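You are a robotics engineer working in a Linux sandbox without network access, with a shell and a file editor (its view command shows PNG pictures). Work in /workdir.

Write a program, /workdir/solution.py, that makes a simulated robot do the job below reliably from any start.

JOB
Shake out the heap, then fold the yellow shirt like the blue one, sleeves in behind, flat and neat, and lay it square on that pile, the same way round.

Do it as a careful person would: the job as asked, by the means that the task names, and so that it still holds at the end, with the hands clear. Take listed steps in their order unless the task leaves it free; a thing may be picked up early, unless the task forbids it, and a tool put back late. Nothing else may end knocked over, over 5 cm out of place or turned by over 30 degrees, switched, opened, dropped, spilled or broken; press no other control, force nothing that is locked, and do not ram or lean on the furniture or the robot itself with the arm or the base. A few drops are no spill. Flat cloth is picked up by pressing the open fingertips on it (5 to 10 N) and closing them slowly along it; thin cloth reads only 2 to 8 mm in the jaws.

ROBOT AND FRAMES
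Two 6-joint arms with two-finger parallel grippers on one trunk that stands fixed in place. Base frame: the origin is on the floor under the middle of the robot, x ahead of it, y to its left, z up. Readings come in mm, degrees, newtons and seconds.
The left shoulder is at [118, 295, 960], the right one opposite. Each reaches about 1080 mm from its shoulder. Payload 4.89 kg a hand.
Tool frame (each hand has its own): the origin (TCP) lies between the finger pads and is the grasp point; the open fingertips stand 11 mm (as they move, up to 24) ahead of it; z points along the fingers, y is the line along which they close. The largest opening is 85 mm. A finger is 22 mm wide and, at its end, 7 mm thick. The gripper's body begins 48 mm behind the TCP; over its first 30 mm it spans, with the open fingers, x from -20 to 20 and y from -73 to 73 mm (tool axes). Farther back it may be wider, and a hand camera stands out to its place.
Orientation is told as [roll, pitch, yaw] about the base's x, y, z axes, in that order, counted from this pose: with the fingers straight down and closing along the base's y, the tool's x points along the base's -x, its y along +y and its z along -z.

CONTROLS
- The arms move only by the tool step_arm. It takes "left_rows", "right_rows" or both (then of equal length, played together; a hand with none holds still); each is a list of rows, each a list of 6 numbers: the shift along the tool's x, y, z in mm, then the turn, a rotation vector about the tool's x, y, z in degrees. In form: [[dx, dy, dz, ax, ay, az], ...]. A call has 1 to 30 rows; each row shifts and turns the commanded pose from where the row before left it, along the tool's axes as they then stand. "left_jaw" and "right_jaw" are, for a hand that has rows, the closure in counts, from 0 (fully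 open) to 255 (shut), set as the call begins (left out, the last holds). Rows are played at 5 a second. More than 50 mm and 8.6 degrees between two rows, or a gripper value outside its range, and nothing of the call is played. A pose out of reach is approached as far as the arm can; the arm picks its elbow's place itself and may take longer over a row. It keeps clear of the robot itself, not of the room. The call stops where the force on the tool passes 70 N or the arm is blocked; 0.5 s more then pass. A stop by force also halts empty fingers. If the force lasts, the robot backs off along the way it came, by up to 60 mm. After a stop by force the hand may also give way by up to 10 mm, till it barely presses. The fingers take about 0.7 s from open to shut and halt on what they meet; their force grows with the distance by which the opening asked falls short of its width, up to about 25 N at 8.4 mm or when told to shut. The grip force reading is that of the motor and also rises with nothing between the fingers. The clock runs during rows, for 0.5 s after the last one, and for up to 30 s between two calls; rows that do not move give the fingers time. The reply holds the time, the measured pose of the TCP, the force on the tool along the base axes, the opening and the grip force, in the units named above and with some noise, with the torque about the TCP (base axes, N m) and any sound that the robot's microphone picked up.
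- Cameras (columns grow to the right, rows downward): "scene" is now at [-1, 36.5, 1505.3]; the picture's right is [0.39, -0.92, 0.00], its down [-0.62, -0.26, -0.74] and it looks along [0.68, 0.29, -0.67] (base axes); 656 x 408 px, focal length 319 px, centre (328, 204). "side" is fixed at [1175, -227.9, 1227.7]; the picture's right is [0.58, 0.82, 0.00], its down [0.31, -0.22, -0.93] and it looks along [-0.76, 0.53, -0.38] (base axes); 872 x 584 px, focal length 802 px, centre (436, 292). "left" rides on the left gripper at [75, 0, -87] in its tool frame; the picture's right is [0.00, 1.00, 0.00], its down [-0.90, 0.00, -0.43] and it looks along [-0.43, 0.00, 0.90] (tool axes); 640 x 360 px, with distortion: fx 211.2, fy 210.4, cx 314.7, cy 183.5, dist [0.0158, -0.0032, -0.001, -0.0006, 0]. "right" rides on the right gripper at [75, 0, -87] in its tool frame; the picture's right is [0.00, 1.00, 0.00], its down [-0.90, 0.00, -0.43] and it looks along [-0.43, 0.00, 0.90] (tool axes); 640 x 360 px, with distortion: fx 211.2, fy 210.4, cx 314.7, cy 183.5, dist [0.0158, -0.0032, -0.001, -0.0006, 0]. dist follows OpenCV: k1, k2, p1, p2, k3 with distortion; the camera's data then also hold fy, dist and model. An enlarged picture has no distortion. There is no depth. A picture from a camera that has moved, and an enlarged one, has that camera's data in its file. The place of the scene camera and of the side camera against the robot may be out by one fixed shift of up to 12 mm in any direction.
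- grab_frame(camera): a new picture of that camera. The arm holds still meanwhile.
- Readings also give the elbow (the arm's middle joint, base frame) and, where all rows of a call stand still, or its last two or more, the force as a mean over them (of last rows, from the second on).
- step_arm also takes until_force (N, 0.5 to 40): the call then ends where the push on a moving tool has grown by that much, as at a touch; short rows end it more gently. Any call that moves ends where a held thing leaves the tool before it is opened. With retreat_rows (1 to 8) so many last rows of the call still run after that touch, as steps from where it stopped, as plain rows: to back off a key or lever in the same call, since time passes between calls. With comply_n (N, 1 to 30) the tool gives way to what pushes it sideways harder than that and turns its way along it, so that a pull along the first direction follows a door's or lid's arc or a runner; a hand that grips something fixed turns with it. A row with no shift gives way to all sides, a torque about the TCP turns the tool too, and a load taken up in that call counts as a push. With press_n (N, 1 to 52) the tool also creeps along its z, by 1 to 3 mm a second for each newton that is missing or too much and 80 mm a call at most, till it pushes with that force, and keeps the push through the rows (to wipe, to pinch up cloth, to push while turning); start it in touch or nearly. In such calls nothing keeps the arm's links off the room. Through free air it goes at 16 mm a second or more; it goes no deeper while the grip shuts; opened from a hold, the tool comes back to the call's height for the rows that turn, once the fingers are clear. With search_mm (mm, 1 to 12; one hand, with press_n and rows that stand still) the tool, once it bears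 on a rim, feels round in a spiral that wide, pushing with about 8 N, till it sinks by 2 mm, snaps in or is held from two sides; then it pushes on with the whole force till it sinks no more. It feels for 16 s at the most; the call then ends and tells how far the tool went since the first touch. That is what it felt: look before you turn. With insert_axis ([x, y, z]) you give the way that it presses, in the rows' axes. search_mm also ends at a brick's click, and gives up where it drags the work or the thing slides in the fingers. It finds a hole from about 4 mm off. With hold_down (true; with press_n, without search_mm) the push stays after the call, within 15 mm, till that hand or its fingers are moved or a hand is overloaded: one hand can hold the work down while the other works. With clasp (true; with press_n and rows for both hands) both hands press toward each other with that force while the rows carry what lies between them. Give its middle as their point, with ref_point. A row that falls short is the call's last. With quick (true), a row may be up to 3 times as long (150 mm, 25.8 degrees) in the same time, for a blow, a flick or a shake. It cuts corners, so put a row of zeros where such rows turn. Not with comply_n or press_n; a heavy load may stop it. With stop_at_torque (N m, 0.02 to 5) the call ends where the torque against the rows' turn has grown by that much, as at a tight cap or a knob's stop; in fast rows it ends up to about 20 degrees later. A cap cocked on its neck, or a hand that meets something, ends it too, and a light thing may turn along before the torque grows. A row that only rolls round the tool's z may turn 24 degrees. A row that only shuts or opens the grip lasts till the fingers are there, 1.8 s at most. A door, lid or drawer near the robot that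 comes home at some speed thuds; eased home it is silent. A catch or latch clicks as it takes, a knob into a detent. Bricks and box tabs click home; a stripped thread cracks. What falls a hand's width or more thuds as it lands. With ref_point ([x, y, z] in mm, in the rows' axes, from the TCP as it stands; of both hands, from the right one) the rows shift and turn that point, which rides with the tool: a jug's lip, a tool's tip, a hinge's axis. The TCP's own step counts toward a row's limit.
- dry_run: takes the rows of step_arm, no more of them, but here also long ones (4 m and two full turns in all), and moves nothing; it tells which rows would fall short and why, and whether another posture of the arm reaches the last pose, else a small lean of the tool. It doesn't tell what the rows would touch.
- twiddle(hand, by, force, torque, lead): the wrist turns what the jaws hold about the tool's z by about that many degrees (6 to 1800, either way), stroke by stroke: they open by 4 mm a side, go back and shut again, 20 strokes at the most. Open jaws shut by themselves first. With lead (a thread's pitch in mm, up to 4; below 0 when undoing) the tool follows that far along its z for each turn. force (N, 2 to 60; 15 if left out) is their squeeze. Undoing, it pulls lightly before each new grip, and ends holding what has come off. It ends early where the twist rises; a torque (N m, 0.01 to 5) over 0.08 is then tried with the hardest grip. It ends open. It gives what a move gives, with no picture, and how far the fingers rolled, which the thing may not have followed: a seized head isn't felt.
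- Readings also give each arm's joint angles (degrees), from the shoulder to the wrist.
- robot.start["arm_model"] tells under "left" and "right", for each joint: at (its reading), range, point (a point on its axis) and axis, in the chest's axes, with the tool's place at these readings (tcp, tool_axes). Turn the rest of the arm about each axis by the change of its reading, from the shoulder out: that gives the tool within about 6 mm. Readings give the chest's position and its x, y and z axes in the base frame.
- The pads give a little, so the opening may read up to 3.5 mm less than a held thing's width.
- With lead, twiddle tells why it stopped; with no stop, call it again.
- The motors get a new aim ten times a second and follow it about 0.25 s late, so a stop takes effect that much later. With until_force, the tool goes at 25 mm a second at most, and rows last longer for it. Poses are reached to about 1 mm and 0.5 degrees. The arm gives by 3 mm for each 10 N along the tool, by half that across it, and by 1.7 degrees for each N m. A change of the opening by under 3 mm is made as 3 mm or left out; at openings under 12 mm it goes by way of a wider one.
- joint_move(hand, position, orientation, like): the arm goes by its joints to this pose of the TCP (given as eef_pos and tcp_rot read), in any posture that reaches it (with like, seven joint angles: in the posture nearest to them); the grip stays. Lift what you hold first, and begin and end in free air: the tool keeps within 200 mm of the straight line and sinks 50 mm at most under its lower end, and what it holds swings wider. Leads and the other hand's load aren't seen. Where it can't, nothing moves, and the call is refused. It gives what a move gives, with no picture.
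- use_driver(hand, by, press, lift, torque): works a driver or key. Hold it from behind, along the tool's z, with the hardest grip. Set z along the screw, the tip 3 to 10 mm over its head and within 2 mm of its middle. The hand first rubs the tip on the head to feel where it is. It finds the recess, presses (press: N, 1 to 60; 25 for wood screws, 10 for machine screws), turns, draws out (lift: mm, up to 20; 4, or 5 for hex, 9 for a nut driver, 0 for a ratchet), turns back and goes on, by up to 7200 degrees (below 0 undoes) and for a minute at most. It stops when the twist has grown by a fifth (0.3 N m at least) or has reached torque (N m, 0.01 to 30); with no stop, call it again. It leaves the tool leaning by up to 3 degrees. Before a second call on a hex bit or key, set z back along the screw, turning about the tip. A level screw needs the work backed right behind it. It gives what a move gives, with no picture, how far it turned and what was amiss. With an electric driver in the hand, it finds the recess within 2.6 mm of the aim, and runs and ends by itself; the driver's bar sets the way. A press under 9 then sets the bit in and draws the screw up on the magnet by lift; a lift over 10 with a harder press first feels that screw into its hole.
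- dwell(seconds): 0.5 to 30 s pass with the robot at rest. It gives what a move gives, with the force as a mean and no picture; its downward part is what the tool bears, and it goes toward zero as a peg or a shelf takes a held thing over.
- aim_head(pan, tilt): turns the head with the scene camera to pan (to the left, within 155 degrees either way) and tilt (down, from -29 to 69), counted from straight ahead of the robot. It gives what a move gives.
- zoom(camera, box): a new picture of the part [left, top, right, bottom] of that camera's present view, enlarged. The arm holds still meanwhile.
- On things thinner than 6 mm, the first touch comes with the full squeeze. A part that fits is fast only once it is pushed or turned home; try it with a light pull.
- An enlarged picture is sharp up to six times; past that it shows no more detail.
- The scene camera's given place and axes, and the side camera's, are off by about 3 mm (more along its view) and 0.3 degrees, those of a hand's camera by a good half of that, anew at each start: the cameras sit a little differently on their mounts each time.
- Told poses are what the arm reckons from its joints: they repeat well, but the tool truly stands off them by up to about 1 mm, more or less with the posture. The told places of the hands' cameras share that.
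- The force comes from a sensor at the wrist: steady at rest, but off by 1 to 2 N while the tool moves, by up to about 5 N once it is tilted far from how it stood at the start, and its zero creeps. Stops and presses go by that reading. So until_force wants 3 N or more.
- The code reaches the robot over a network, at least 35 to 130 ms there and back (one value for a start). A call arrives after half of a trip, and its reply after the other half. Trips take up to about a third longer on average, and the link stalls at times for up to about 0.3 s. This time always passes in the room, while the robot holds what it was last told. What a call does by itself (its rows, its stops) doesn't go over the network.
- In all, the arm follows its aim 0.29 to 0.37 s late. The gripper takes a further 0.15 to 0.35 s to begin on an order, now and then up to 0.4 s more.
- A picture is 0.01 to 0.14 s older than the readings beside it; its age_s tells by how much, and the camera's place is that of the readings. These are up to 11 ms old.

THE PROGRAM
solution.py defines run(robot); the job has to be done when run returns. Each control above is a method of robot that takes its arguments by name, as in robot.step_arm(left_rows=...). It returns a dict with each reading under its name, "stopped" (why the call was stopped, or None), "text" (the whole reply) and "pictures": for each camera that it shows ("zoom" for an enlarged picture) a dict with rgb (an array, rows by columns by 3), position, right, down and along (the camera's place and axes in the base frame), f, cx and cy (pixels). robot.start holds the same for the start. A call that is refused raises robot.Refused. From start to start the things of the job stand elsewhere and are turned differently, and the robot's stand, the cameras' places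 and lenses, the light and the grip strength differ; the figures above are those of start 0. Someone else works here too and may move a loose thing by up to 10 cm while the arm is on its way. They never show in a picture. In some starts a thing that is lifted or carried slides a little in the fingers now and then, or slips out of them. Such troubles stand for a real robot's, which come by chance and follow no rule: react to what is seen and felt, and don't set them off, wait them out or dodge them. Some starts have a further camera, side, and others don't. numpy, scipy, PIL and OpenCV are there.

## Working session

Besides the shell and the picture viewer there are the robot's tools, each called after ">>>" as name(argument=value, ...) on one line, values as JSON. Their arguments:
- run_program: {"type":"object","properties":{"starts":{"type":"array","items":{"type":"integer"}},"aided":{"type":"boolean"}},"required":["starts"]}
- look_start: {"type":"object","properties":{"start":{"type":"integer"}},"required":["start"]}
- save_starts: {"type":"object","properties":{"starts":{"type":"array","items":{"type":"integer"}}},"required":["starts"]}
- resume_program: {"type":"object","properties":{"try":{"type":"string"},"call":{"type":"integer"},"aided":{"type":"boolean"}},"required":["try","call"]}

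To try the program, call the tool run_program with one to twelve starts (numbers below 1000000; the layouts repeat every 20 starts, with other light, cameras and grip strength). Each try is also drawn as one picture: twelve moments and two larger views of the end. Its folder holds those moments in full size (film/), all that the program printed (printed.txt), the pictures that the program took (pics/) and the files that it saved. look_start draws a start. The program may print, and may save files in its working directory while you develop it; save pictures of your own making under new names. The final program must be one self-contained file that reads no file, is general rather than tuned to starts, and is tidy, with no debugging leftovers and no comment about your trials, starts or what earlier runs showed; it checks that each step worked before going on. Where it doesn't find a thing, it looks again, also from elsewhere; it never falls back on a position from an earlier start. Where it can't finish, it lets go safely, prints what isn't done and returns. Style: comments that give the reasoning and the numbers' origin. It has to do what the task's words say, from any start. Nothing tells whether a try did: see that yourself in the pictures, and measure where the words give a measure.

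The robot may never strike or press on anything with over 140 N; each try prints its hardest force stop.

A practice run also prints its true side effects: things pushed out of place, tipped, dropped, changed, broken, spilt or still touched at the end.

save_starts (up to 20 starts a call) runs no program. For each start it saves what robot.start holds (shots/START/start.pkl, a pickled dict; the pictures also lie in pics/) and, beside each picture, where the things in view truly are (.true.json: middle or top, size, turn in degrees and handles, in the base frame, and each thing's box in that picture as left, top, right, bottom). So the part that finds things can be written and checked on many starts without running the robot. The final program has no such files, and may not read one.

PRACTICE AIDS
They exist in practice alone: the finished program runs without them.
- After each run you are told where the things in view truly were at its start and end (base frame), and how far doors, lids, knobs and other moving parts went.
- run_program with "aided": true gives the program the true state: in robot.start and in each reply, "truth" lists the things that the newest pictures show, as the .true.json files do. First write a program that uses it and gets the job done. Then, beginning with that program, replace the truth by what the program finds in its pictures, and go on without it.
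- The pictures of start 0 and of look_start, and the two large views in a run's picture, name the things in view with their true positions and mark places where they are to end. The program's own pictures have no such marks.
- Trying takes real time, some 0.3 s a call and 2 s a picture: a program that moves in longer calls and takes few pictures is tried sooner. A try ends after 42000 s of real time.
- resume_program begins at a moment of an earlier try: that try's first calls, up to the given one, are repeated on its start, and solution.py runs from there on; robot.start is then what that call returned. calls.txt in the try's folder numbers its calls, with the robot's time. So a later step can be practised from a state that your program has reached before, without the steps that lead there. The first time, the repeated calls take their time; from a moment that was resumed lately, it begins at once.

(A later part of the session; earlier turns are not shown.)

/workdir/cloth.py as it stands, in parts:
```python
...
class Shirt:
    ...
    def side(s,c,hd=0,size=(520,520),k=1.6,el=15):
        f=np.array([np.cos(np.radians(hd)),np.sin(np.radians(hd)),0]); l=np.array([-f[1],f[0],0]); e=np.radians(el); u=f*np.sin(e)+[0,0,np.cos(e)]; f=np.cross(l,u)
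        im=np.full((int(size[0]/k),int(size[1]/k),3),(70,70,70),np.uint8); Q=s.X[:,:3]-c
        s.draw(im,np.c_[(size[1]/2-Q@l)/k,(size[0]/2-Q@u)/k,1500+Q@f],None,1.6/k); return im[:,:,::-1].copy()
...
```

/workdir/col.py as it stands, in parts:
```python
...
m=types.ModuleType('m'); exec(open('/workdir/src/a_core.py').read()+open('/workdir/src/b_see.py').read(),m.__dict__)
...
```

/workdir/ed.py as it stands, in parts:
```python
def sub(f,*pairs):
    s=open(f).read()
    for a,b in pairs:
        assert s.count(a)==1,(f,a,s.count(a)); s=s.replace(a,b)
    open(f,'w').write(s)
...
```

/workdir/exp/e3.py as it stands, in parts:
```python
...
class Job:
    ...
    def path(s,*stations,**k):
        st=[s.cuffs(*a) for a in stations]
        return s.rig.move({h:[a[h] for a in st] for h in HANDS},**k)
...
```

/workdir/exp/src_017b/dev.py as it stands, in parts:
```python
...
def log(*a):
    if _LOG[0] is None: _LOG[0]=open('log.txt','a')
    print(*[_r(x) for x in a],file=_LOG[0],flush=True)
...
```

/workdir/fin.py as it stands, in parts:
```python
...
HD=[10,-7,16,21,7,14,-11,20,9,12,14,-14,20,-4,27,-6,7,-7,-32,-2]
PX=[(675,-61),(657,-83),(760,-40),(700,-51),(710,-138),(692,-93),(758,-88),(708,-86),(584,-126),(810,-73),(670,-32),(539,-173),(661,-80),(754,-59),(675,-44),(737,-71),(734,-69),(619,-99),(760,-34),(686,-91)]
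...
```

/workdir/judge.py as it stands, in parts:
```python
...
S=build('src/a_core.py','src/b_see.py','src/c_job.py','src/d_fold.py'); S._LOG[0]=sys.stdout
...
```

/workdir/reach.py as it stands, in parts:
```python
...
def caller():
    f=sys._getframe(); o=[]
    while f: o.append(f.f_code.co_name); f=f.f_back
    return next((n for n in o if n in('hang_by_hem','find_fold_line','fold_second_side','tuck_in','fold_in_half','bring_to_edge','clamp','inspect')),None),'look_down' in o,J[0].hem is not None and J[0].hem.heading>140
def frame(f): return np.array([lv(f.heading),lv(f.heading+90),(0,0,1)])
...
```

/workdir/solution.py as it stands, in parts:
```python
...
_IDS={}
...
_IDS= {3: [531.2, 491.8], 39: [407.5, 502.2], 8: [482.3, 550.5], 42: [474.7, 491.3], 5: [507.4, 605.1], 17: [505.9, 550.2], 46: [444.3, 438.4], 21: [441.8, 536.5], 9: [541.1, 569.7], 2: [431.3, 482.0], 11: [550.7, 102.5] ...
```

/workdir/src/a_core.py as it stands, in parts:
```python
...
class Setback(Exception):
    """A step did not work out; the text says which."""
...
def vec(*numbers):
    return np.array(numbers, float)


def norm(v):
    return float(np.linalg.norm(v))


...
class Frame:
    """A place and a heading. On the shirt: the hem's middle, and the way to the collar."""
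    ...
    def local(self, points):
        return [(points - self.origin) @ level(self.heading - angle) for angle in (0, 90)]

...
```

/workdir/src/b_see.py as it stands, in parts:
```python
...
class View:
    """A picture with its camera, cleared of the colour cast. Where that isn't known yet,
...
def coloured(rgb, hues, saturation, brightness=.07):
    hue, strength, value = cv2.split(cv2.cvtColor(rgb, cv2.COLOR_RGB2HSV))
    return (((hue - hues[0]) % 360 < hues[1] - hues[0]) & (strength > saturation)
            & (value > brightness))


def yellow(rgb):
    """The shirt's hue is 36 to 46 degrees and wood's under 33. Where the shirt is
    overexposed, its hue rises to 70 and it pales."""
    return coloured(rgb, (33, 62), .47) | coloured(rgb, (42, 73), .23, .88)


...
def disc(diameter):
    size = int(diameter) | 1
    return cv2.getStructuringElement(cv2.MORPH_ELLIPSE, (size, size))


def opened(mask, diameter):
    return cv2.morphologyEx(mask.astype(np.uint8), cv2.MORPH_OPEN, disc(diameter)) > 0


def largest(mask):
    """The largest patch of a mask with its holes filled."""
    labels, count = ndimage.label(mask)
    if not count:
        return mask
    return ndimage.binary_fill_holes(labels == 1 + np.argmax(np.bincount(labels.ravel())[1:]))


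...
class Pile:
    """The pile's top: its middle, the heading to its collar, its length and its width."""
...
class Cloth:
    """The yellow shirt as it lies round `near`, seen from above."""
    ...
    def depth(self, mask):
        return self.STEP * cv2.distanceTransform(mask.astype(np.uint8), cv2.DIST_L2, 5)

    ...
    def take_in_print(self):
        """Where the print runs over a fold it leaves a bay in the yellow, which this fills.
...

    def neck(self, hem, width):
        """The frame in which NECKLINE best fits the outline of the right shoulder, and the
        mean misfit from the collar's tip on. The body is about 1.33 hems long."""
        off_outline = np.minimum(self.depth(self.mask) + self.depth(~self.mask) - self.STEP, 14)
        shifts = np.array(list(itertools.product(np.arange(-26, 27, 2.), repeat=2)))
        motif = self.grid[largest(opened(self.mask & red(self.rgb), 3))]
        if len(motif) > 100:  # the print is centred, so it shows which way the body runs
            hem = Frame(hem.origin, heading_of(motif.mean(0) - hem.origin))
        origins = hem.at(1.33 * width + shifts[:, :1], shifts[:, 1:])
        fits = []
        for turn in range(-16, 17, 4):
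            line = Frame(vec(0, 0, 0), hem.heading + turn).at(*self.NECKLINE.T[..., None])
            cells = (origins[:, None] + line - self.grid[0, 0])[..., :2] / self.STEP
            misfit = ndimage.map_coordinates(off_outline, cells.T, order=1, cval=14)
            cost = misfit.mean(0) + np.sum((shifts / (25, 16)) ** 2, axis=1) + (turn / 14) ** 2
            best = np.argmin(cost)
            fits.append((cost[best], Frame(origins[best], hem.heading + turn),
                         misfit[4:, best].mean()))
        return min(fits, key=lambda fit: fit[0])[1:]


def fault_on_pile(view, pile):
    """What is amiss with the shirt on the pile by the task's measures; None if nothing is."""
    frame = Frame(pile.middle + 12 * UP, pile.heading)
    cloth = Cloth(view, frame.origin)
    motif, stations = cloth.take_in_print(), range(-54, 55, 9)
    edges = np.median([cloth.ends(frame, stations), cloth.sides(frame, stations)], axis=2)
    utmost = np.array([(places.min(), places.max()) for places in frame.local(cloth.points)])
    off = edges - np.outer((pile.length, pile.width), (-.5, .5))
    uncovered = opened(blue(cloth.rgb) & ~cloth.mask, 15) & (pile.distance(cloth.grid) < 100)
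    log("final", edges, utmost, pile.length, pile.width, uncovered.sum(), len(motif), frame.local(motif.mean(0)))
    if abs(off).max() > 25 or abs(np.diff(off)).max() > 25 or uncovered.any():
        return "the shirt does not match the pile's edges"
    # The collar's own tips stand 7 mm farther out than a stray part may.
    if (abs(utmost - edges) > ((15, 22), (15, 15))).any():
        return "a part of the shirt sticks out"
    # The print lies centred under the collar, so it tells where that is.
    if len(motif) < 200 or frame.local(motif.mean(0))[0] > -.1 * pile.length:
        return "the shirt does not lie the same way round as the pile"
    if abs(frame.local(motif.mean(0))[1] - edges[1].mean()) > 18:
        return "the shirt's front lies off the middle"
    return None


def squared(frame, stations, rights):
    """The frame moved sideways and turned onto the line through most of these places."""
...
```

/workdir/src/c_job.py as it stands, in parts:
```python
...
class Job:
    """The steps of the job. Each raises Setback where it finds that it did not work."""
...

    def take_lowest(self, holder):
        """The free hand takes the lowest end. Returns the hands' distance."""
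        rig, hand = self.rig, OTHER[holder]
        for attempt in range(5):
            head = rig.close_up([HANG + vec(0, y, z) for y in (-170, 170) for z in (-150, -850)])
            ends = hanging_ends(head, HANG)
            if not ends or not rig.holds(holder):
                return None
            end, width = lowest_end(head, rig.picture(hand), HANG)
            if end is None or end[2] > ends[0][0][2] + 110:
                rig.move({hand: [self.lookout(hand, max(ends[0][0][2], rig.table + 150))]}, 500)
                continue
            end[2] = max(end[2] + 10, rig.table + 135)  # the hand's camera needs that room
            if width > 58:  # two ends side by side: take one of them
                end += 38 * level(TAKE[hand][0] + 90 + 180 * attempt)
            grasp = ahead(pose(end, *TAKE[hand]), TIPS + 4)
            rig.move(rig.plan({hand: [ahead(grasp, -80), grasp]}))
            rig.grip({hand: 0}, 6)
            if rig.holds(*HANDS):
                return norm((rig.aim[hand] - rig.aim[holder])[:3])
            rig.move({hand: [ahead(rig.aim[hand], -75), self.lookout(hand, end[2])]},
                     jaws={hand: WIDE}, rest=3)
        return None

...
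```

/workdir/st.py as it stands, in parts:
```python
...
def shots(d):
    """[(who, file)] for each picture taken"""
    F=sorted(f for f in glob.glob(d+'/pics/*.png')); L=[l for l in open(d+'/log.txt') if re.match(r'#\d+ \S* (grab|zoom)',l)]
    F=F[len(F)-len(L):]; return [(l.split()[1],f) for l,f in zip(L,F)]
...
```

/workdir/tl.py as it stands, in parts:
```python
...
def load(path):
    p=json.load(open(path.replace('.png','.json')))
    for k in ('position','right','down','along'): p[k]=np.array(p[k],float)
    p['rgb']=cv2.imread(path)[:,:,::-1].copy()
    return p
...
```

View /workdir/v/a.png

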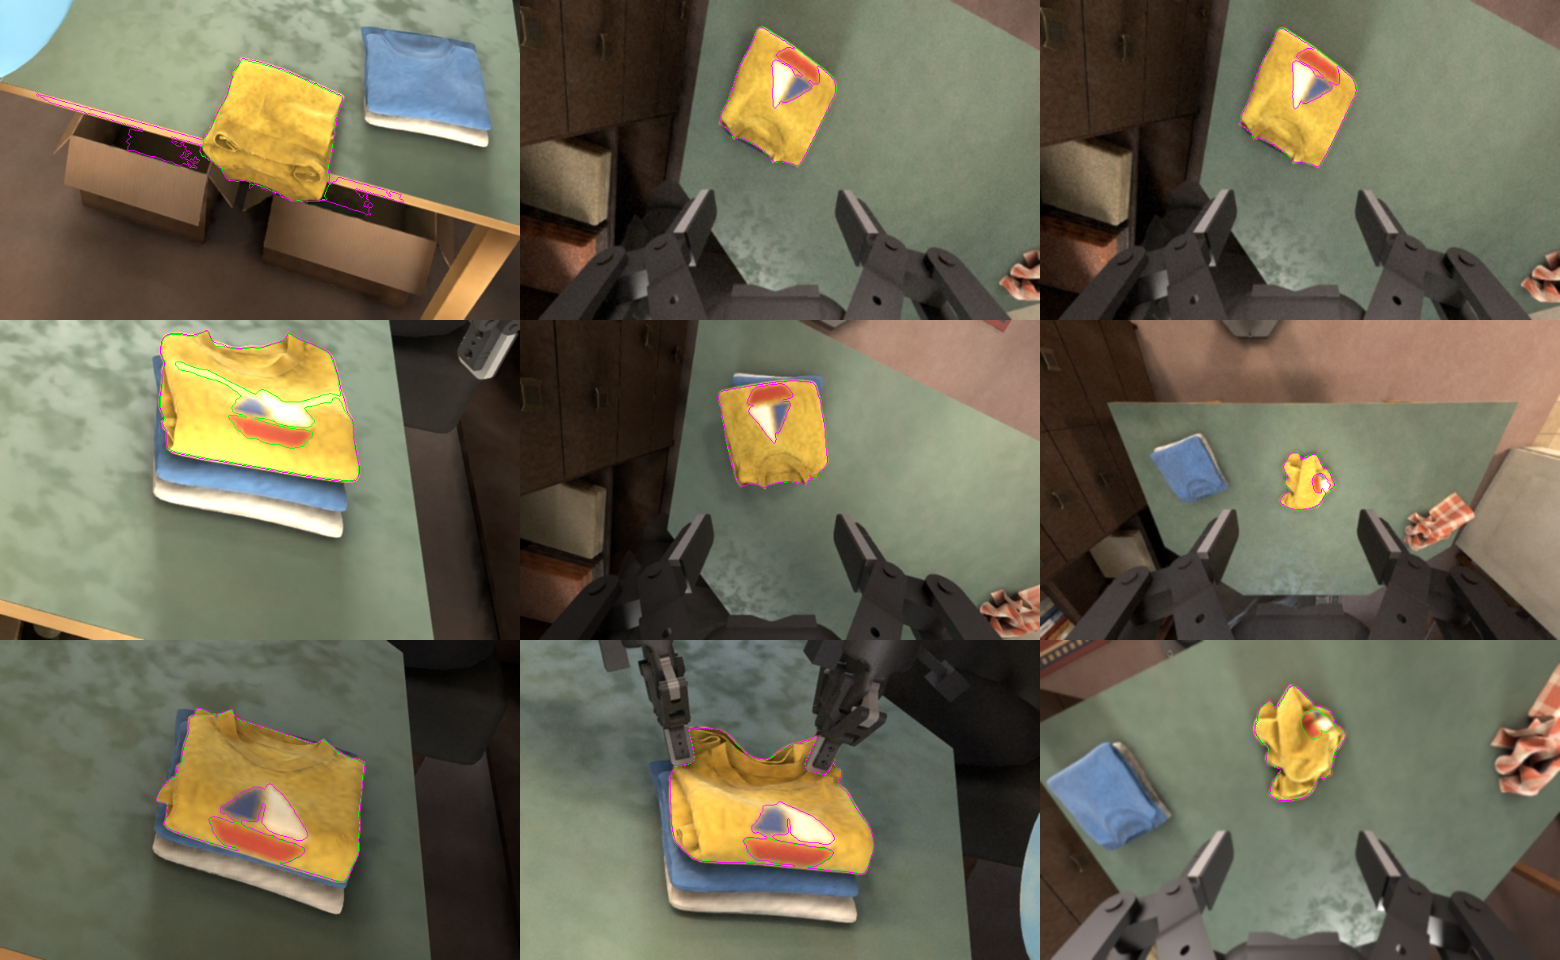

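```bash
cd /workdir && export OMP_NUM_THREADS=1; cat > /tmp/c10.py <<'E'
import sys; sys.path.insert(0,'/workdir')
from col import *
o={}
for d in sorted(glob.glob('runs/01[57]_start*')):
    first={}
    for w,f in shots(d):
        cam=f.split('_')[-1][:-4]; c2=cam.replace('zoom','scene'); p=load(f); v=m.View(p,first.get(c2)); first[c2]=v.cast
        key=[s for s in('take_lowest','shake','hang_by_hem','find_fold','second','tuck','bring','fold_in_half') if s in w]
        if not key or 'glance' in w: continue
        a=m.largest(m.opened(m.coloured(v.rgb,(34.5,62),.47),3)); b=m.largest(m.opened(m.coloured(v.rgb,(33,62),.47),3)); c=m.largest(m.opened(m.coloured(v.rgb,(31.5,62),.47),3))
        if b.sum()>800: o.setdefault((key[0],cam=='zoom'),[]).append((a.sum()/b.sum(),c.sum()/b.sum()))
for k in o: A=np.array(o[k]); print(k,len(A),np.sort(A[:,0])[:4].round(2),np.sort(A[:,1])[-4:].round(2))
E
python3 /tmp/c10.py
```

```text
('take_lowest', True) 55 [0.99 0.99 0.99 0.99] [1.01 1.01 1.01 1.67]
('take_lowest', False) 55 [0.76 0.95 0.97 0.98] [1.01 1.02 1.02 1.05]
('shake', True) 31 [0.96 1.   1.   1.  ] [1. 1. 1. 1.]
('hang_by_hem', False) 31 [0.99 1.   1.   1.  ] [1. 1. 1. 1.]
('hang_by_hem', True) 62 [1. 1. 1. 1.] [1.   1.   1.03 1.08]
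('find_fold', False) 28 [1. 1. 1. 1.] [1. 1. 1. 1.]
('find_fold', True) 28 [0.98 1.   1.   1.  ] [1.   1.   1.02 1.02]
('second', False) 23 [1. 1. 1. 1.] [1. 1. 1. 1.]
('second', True) 23 [1. 1. 1. 1.] [1. 1. 1. 1.]
('tuck', False) 28 [1. 1. 1. 1.] [1. 1. 1. 1.]
('tuck', True) 28 [1. 1. 1. 1.] [1. 1. 1. 1.]
('fold_in_half', False) 23 [0.96 0.97 0.97 0.97] [1. 1. 1. 1.]
('bring', False) 56 [0.99 0.99 0.99 0.99] [1.01 1.01 1.01 1.01]
('bring', True) 56 [0.81 0.9  0.94 0.96] [1.21 1.22 1.23 1.24]
```

```bash
cd /workdir && export OMP_NUM_THREADS=1; cat > src/vars.py <<'E'


VARS={239:dict(redo=1),214:dict(redo=1)}
_ins=Job.inspect
def inspect(self):
    _ins(self)
    if VAR.pop('redo',0): raise Setback('planned')
Job.inspect=inspect
E
./mk.sh 17500 src/a_core.py src/b_see.py src/c_job.py src/d_fold.py src/vars.py && python3 -c "
import solution as S, numpy as np
ks=[256,252,241,209,248,211,233,225,214,237,239,222]
print([(k,j) for k in ks for j in S.VARS if np.linalg.norm(np.array(S._IDS[k])-S._IDS[j])<1])"; cp -r src exp/src_018; python3 judge.py 017 40 42 43 44 46 49 51 55 2>&1 | tail -12 | cut -c1-160
```

```text
[(214, 214), (239, 239)]
  File "/workdir/judge.py", line 8, in <module>
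    print(k,end=' '); r=S.fault_on_pile(S.View(load(f)),S.Pile(S.vec(*PX[i],781),HD[i],183,184))
                        ~~~~~~~~~~~~~~~^^^^^^^^^^^^^^^^^^^^^^^^^^^^^^^^^^^^^^^^^^^^^^^^^^^^^^^^^
  File "solution.py", line 645, in fault_on_pile
    edges = np.median([cloth.ends(frame, stations), cloth.sides(frame, stations)], axis=2)
                                                    ~~~~~~~~~~~^^^^^^^^^^^^^^^^^
  File "solution.py", line 603, in sides
    return self.limits(*frame.local(self.points), stations)
           ~~~~~~~~~~~^^^^^^^^^^^^^^^^^^^^^^^^^^^^^^^^^^^^^
  File "solution.py", line 598, in limits
    raise Setback("the shirt does not lie as it was put down")
S.Setback: the shirt does not lie as it was put down
```

```bash
cd /workdir && export OMP_NUM_THREADS=1; cat > /tmp/c11.py <<'E'
import sys; sys.path.insert(0,'/workdir')
from col import *
m.log=lambda *a:print(np.round(a[1]).tolist(),np.round(a[-1]),end=' ')
for k in(40,42,43,44,46,49,51,55,58):
    S=shots(f'runs/017_start{k}'); cast=m.View(load([f for w,f in S if 'right' in f][0])).cast
    f=[f for w,f in S if 'inspect' in w and 'zoom' not in f][1]
    print(k,m.fault_on_pile(m.View(load(f),cast),m.Pile(m.vec(*PX[k%20],781),HD[k%20],180,177)))
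E
python3 /tmp/c11.py
```

```text
[[-84.0, 100.0], [-94.0, 87.0]] [-39.   2.] 40 None
[[-83.0, 93.0], [-77.0, 104.0]] [-41.  39.] 42 the shirt's front lies off the middle
[[-73.0, 96.0], [-92.0, 99.0]] [-37.  12.] 43 None
[[-82.0, 94.0], [-86.0, 82.0]] [-42.   7.] 44 None
[[-84.0, 94.0], [-83.0, 86.0]] [-39.   8.] 46 None
[[-72.0, 105.0], [-78.0, 94.0]] [-27.  17.] 49 None
[[-74.0, 91.0], [-66.0, 100.0]] [-36.  34.] 51 None
[[-94.0, 74.0], [-84.0, 87.0]] [-60.  -1.] 55 None
[[-78.0, 95.0], [-94.0, 87.0]] [-36.   7.] 58 None
```

```bash
cd /workdir && export OMP_NUM_THREADS=1; cat > /tmp/c12.py <<'E'
import sys; sys.path.insert(0,'/workdir')
from col import *
for d in sorted(glob.glob('runs/01[57]_start*')):
    k=int(d.split('start')[1]); S=shots(d); F=[f for w,f in S if 'inspect' in w and 'zoom' not in f][:2]
    if not F: continue
    cast=m.View(load([f for w,f in S if 'right' in f][0])).cast; o=[]
    for f in F:
        fr=m.Frame(m.vec(*PX[k%20],793),HD[k%20]); c=m.Cloth(m.View(load(f),cast),fr.origin); c.take_in_print()
        plain=c.depth(c.mask&m.yellow(c.rgb))>10; L=np.log(c.rgb[...,0]+.02)
        dip=cv2.morphologyEx(L,cv2.MORPH_BLACKHAT,m.disc(15)); a,t=fr.local(c.grid); plain&=a<30
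        o.append([int(4*((dip>x)&plain).sum()) for x in(.2,.3,.45)])
    print(k,o,end=' ; ')
E
python3 /tmp/c12.py
```

```text
20 [[4, 0, 0]] ; 21 [[48, 0, 0]] ; 22 [[0, 0, 0]] ; 25 [[4, 0, 0]] ; 28 [[28, 0, 0]] ; 30 [[24, 0, 0]] ; 31 [[80, 0, 0]] ; 32 [[172, 12, 0]] ; 34 [[536, 140, 36]] ; 36 [[4, 0, 0]] ; 37 [[4, 0, 0]] ; 39 [[24, 0, 0]] ; 40 [[0, 0, 0], [0, 0, 0]] ; 42 [[120, 24, 0], [88, 0, 0]] ; 43 [[0, 0, 0], [0, 0, 0]] ; 44 [[0, 0, 0], [0, 0, 0]] ; 46 [[0, 0, 0], [0, 0, 0]] ; 49 [[0, 0, 0], [0, 0, 0]] ; 51 [[208, 4, 0], [764, 372, 152]] ; 55 [[20, 0, 0], [8, 0, 0]] ; 58 [[0, 0, 0], [0, 0, 0]] ; 
```

```bash
cd /workdir && export OMP_NUM_THREADS=1; python3 - <<'E'
from ed import *
sub('src/b_see.py',
('''    def neck(self, hem, width):''','''    def creases(self):
        """The points in narrow shadows, a fifth darker than the cloth on either side."""
        shade = cv2.morphologyEx(np.log(self.rgb[..., 0] + .02), cv2.MORPH_BLACKHAT, disc(15))
        return self.grid[(shade > .2) & (self.depth(self.mask & yellow(self.rgb)) > 10)]

    def neck(self, hem, width):'''),
('''        return "the shirt's front lies off the middle"
''','''        return "the shirt's front lies off the middle"
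    # The collar throws shadows of its own. Below it, 160 mm2 are a crease 30 mm long.
    if np.sum(frame.local(cloth.creases())[0] < pile.length / 6) * Cloth.STEP ** 2 > 160:
        return "the shirt is creased"
'''))
E
python3 /tmp/c11.py | cut -d']' -f5-; ./mk.sh 17500 src/a_core.py src/b_see.py src/c_job.py src/d_fold.py src/vars.py; rm -r exp/src_018; cp -r src exp/src_018; python3 reach.py seed=7 3 11
```

```text
 40 None
 42 the shirt's front lies off the middle
 43 None
 44 None
 46 None
 49 None
 51 the shirt is creased
 55 None
 58 None
3 ok 192.2 cpu 1.0
11 ok 193.0 cpu 1.1
```

>>> run_program(starts=[214,239,256,252,241,209,248,211,233,225,237,222])

```text
start 214: the program ran to its end; ended at 270 s after 171 calls; force stops 0; side effects: child top is still touched; picture: runs/021_start214/film.png
truly, at the start (base frame, mm): yellow shirt middle [694.0, 342.0, 754.0], its own corners (two of the hem, then the upper outer ends) [[681.0, 246.0, 735.0], [606.0, 428.0, 733.0], [670.0, 385.0, 738.0], [749.0, 348.0, 733.0]], the middle of its top edge [628.0, 318.0, 731.0], 20% lying open; folded blue shirt middle [675.0, -44.0, 768.0], turned -63.0 degrees; folded white shirt middle [670.0, -42.0, 743.0], turned -66.0 degrees
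truly, at the end (base frame, mm): yellow shirt middle [636.0, -137.0, 859.0], its own corners (two of the hem, then the upper outer ends) [[947.0, -15.0, 736.0], [477.0, -232.0, 1074.0], [495.0, -182.0, 938.0], [707.0, -47.0, 785.0]], the middle of its top edge [557.0, -121.0, 793.0], 39% lying open; china cabinet right door middle [351.0, -608.0, 1127.0], turned to 0.0 degrees (shut 0.0, open 100.0); folded blue shirt middle [666.0, -51.0, 768.0], turned -54.0 degrees; folded white shirt middle [670.0, -42.0, 743.0], turned -66.0 degrees
truly, parts that move: china cabinet right door turns from 0 (shut) to 100 (open) degrees: 0 at the start, 0 to 0 on the way, 0 at the end
Setback: the shirt was not in sight.
solution.py:577: RuntimeWarning: overflow encountered in multiply
  return self.STEP * cv2.distanceTransform(mask.astype(np.uint8), cv2.DIST_L2, 5)
Setback: the shirt's body was not in sight.
Setback: the cloth could not be pinched.
Setback: the cloth could not be pinched.
Setback: the cloth could not be pinched.
Setback: the cloth could not be pinched.
Setback: the shirt's body was not in sight.
Not done: the yellow shirt does not lie neatly folded on the pile.

start 239: the program ran to its end; ended at 470 s after 283 calls; force stops 0; side effects: none; picture: runs/021_start239/film.png
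truly, at the start (base frame, mm): yellow shirt middle [694.0, 342.0, 754.0], its own corners (two of the hem, then the upper outer ends) [[681.0, 246.0, 735.0], [606.0, 428.0, 733.0], [670.0, 385.0, 738.0], [749.0, 348.0, 733.0]], the middle of its top edge [628.0, 318.0, 731.0], 20% lying open; folded blue shirt middle [686.0, -91.0, 768.0], turned -92.0 degrees; folded white shirt middle [683.0, -95.0, 743.0], turned -94.0 degrees
truly, at the end (base frame, mm): yellow shirt middle [657.0, -89.0, 794.0], its own corners (two of the hem, then the upper outer ends) [[628.0, -20.0, 792.0], [621.0, -27.0, 792.0], [732.0, -111.0, 787.0], [728.0, -43.0, 790.0]], the middle of its top edge [762.0, -81.0, 785.0], 23% lying open; china cabinet right door middle [351.0, -608.0, 1127.0], turned to 0.0 degrees (shut 0.0, open 100.0); folded blue shirt middle [686.0, -91.0, 768.0], turned -92.0 degrees; folded white shirt middle [683.0, -95.0, 743.0], turned -94.0 degrees
truly, parts that move: china cabinet right door turns from 0 (shut) to 100 (open) degrees: 0 at the start, 0 to 0 on the way, 0 at the end
Setback: planned.
The yellow shirt lies folded on the pile.

start 256: the program ran to its end; ended at 239 s after 138 calls; force stops 0; side effects: none; picture: runs/021_start256/film.png
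truly, at the start (base frame, mm): yellow shirt middle [701.0, 361.0, 753.0], its own corners (two of the hem, then the upper outer ends) [[788.0, 400.0, 732.0], [791.0, 331.0, 733.0], [702.0, 287.0, 743.0], [638.0, 394.0, 735.0]], the middle of its top edge [679.0, 306.0, 732.0], 20% lying open; folded blue shirt middle [734.0, -69.0, 768.0], turned -83.0 degrees; folded white shirt middle [727.0, -69.0, 743.0], turned -85.0 degrees
truly, at the end (base frame, mm): yellow shirt middle [721.0, -65.0, 795.0], its own corners (two of the hem, then the upper outer ends) [[662.0, -10.0, 791.0], [659.0, -59.0, 788.0], [805.0, -71.0, 788.0], [790.0, -38.0, 787.0]], the middle of its top edge [831.0, -48.0, 773.0], 22% lying open; china cabinet right door middle [351.0, -608.0, 1127.0], turned to 0.0 degrees (shut 0.0, open 100.0); folded blue shirt middle [734.0, -69.0, 768.0], turned -83.0 degrees
truly, parts that move: china cabinet right door turns from 0 (shut) to 100 (open) degrees: 0 at the start, 0 to 0 on the way, 0 at the end
The yellow shirt lies folded on the pile.

start 252: the program ran to its end; ended at 240 s after 140 calls; force stops 0; side effects: none; picture: runs/021_start252/film.png
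truly, at the start (base frame, mm): yellow shirt middle [651.0, 311.0, 753.0], its own corners (two of the hem, then the upper outer ends) [[738.0, 350.0, 732.0], [741.0, 281.0, 733.0], [652.0, 237.0, 743.0], [588.0, 344.0, 735.0]], the middle of its top edge [629.0, 256.0, 732.0], 20% lying open; folded blue shirt middle [661.0, -80.0, 768.0], turned -70.0 degrees; folded white shirt middle [655.0, -75.0, 743.0], turned -73.0 degrees
truly, at the end (base frame, mm): yellow shirt middle [637.0, -91.0, 795.0], its own corners (two of the hem, then the upper outer ends) [[597.0, -41.0, 792.0], [568.0, -28.0, 791.0], [711.0, -77.0, 792.0], [688.0, -26.0, 788.0]], the middle of its top edge [742.0, -62.0, 789.0], 23% lying open; folded blue shirt middle [661.0, -80.0, 768.0], turned -70.0 degrees; folded white shirt middle [655.0, -75.0, 743.0], turned -73.0 degrees
The yellow shirt lies folded on the pile.

start 241: the program ran to its end; ended at 243 s after 139 calls; force stops 0; side effects: none; picture: runs/021_start241/film.png
truly, at the start (base frame, mm): yellow shirt middle [694.0, 342.0, 754.0], its own corners (two of the hem, then the upper outer ends) [[681.0, 246.0, 735.0], [606.0, 428.0, 733.0], [670.0, 385.0, 738.0], [749.0, 348.0, 733.0]], the middle of its top edge [628.0, 318.0, 731.0], 20% lying open; folded blue shirt middle [657.0, -83.0, 768.0], turned -97.0 degrees; folded white shirt middle [652.0, -87.0, 743.0], turned -100.0 degrees
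truly, at the end (base frame, mm): yellow shirt middle [634.0, -73.0, 795.0], its own corners (two of the hem, then the upper outer ends) [[626.0, 1.0, 792.0], [614.0, -10.0, 792.0], [694.0, -106.0, 786.0], [707.0, -45.0, 789.0]], the middle of its top edge [737.0, -90.0, 787.0], 23% lying open; folded blue shirt middle [657.0, -83.0, 768.0], turned -97.0 degrees; china cabinet right door middle [351.0, -608.0, 1127.0], turned to 0.0 degrees (shut 0.0, open 100.0); folded white shirt middle [652.0, -87.0, 743.0], turned -100.0 degrees
truly, parts that move: china cabinet right door turns from 0 (shut) to 100 (open) degrees: 0 at the start, 0 to 0 on the way, 0 at the end
The yellow shirt lies folded on the pile.

start 209: the program ran to its end; ended at 345 s after 197 calls; force stops 0; side effects: none; picture: runs/021_start209/film.png
truly, at the start (base frame, mm): yellow shirt middle [751.0, 361.0, 753.0], its own corners (two of the hem, then the upper outer ends) [[838.0, 400.0, 732.0], [841.0, 331.0, 733.0], [752.0, 287.0, 743.0], [688.0, 394.0, 735.0]], the middle of its top edge [729.0, 306.0, 732.0], 20% lying open; folded blue shirt middle [813.0, -74.0, 768.0], turned -77.0 degrees; folded white shirt middle [806.0, -68.0, 743.0], turned -80.0 degrees
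truly, at the end (base frame, mm): yellow shirt middle [797.0, -77.0, 794.0], its own corners (two of the hem, then the upper outer ends) [[768.0, -24.0, 795.0], [739.0, 3.0, 792.0], [865.0, -79.0, 786.0], [855.0, -27.0, 790.0]], the middle of its top edge [904.0, -62.0, 787.0], 23% lying open; china cabinet right door middle [401.0, -608.0, 1127.0], turned to 0.0 degrees (shut 0.0, open 100.0)
truly, parts that move: china cabinet right door turns from 0 (shut) to 100 (open) degrees: 0 at the start, 0 to 0 on the way, 0 at the end
Setback: the first side did not fold as it should.
The yellow shirt lies folded on the pile.

start 248: the program ran to its end; ended at 229 s after 143 calls; force stops 0; side effects: none; picture: runs/021_start248/film.png
truly, at the start (base frame, mm): yellow shirt middle [644.0, 292.0, 754.0], its own corners (two of the hem, then the upper outer ends) [[631.0, 196.0, 735.0], [556.0, 378.0, 733.0], [620.0, 335.0, 738.0], [699.0, 298.0, 733.0]], the middle of its top edge [578.0, 268.0, 731.0], 20% lying open; folded blue shirt middle [584.0, -126.0, 768.0], turned -81.0 degrees; folded white shirt middle [577.0, -123.0, 743.0], turned -83.0 degrees
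truly, at the end (base frame, mm): yellow shirt middle [557.0, -149.0, 798.0], its own corners (two of the hem, then the upper outer ends) [[522.0, -101.0, 791.0], [501.0, -113.0, 791.0], [634.0, -138.0, 786.0], [624.0, -93.0, 782.0]], the middle of its top edge [666.0, -124.0, 783.0], 21% lying open; folded blue shirt middle [584.0, -126.0, 768.0], turned -80.0 degrees; folded white shirt middle [577.0, -123.0, 743.0], turned -83.0 degrees
The yellow shirt lies folded on the pile.

start 211: the program ran to its end; ended at 492 s after 302 calls; force stops 0; side effects: none; picture: runs/021_start211/film.png
truly, at the start (base frame, mm): yellow shirt middle [814.0, -187.0, 754.0], its own corners (two of the hem, then the upper outer ends) [[716.0, -180.0, 735.0], [894.0, -94.0, 733.0], [855.0, -160.0, 739.0], [822.0, -241.0, 733.0]], the middle of its top edge [786.0, -123.0, 731.0], 20% lying open; china cabinet left door middle [675.0, -708.0, 1127.0], turned to 0.0 degrees (shut 0.0, open 100.0); folded blue shirt middle [539.0, -173.0, 768.0], turned -104.0 degrees; folded white shirt middle [531.0, -177.0, 743.0], turned -107.0 degrees; china cabinet right door middle [251.0, -708.0, 1127.0], turned to 0.0 degrees (shut 0.0, open 100.0); coffee cup middle [546.0, -783.0, 825.0], turned -177.0 degrees
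truly, at the end (base frame, mm): yellow shirt middle [521.0, -163.0, 795.0], its own corners (two of the hem, then the upper outer ends) [[496.0, -126.0, 801.0], [527.0, -96.0, 792.0], [577.0, -203.0, 799.0], [585.0, -146.0, 786.0]], the middle of its top edge [613.0, -182.0, 789.0], 22% lying open; folded blue shirt middle [539.0, -173.0, 768.0], turned -104.0 degrees; folded white shirt middle [531.0, -177.0, 743.0], turned -107.0 degrees
truly, parts that move: china cabinet left door turns from 0 (shut) to 100 (open) degrees: 0 at the start, 0 to 0 on the way, 0 at the end; china cabinet right door turns from 0 (shut) to 100 (open) degrees: 0 at the start, 0 to 0 on the way, 0 at the end
Setback: the shirt's front lies off the middle.
The yellow shirt lies folded on the pile.

start 233: the program ran to its end; ended at 234 s after 142 calls; force stops 0; side effects: none; picture: runs/021_start233/film.png
truly, at the start (base frame, mm): yellow shirt middle [699.0, 329.0, 753.0], its own corners (two of the hem, then the upper outer ends) [[612.0, 290.0, 732.0], [610.0, 359.0, 733.0], [698.0, 403.0, 743.0], [762.0, 296.0, 735.0]], the middle of its top edge [721.0, 384.0, 732.0], 20% lying open; folded blue shirt middle [754.0, -60.0, 768.0], turned -94.0 degrees; folded white shirt middle [750.0, -64.0, 743.0], turned -97.0 degrees
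truly, at the end (base frame, mm): yellow shirt middle [725.0, -52.0, 796.0], its own corners (two of the hem, then the upper outer ends) [[697.0, 16.0, 795.0], [718.0, 15.0, 793.0], [782.0, -74.0, 789.0], [789.0, -36.0, 787.0]], the middle of its top edge [824.0, -64.0, 788.0], 21% lying open; china cabinet right door middle [351.0, -608.0, 1127.0], turned to 0.0 degrees (shut 0.0, open 100.0)
truly, parts that move: china cabinet right door turns from 0 (shut) to 100 (open) degrees: 0 at the start, 0 to 0 on the way, 0 at the end
The yellow shirt lies folded on the pile.

start 225: the program ran to its end; ended at 247 s after 144 calls; force stops 0; side effects: none; picture: runs/021_start225/film.png
truly, at the start (base frame, mm): yellow shirt middle [644.0, 292.0, 754.0], its own corners (two of the hem, then the upper outer ends) [[631.0, 196.0, 735.0], [556.0, 378.0, 733.0], [620.0, 335.0, 738.0], [699.0, 298.0, 733.0]], the middle of its top edge [578.0, 268.0, 731.0], 20% lying open; folded blue shirt middle [692.0, -93.0, 768.0], turned -76.0 degrees; folded white shirt middle [685.0, -86.0, 743.0], turned -78.0 degrees
truly, at the end (base frame, mm): yellow shirt middle [665.0, -95.0, 796.0], its own corners (two of the hem, then the upper outer ends) [[641.0, -35.0, 793.0], [611.0, -69.0, 798.0], [735.0, -102.0, 791.0], [729.0, -59.0, 787.0]], the middle of its top edge [768.0, -70.0, 787.0], 21% lying open; folded blue shirt middle [692.0, -93.0, 768.0], turned -76.0 degrees; folded white shirt middle [685.0, -86.0, 743.0], turned -78.0 degrees
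The yellow shirt lies folded on the pile.

start 237: the program ran to its end; ended at 242 s after 142 calls; force stops 0; side effects: none; picture: runs/021_start237/film.png
truly, at the start (base frame, mm): yellow shirt middle [651.0, 311.0, 753.0], its own corners (two of the hem, then the upper outer ends) [[738.0, 350.0, 732.0], [741.0, 281.0, 733.0], [652.0, 237.0, 743.0], [588.0, 344.0, 735.0]], the middle of its top edge [629.0, 256.0, 732.0], 20% lying open; folded blue shirt middle [619.0, -99.0, 768.0], turned -97.0 degrees; folded white shirt middle [614.0, -103.0, 743.0], turned -99.0 degrees
truly, at the end (base frame, mm): yellow shirt middle [604.0, -99.0, 795.0], its own corners (two of the hem, then the upper outer ends) [[584.0, -88.0, 790.0], [581.0, -79.0, 786.0], [674.0, -113.0, 786.0], [681.0, -58.0, 795.0]], the middle of its top edge [721.0, -107.0, 780.0], 23% lying open; folded blue shirt middle [619.0, -99.0, 768.0], turned -97.0 degrees; folded white shirt middle [614.0, -103.0, 743.0], turned -99.0 degrees
The yellow shirt lies folded on the pile.

start 222: the program ran to its end; ended at 251 s after 147 calls; force stops 0; side effects: none; picture: runs/021_start222/film.png
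truly, at the start (base frame, mm): yellow shirt middle [694.0, 342.0, 754.0], its own corners (two of the hem, then the upper outer ends) [[681.0, 246.0, 735.0], [606.0, 428.0, 733.0], [670.0, 385.0, 738.0], [749.0, 348.0, 733.0]], the middle of its top edge [628.0, 318.0, 731.0], 20% lying open; folded blue shirt middle [760.0, -40.0, 768.0], turned -74.0 degrees; folded white shirt middle [754.0, -33.0, 743.0], turned -77.0 degrees
truly, at the end (base frame, mm): yellow shirt middle [733.0, -41.0, 795.0], its own corners (two of the hem, then the upper outer ends) [[702.0, 1.0, 791.0], [681.0, 11.0, 791.0], [804.0, -43.0, 786.0], [788.0, 12.0, 787.0]], the middle of its top edge [834.0, -13.0, 787.0], 22% lying open; china cabinet right door middle [351.0, -608.0, 1127.0], turned to 0.0 degrees (shut 0.0, open 100.0)
truly, parts that move: china cabinet right door turns from 0 (shut) to 100 (open) degrees: 0 at the start, 0 to 0 on the way, 0 at the end
The yellow shirt lies folded on the pile.
```

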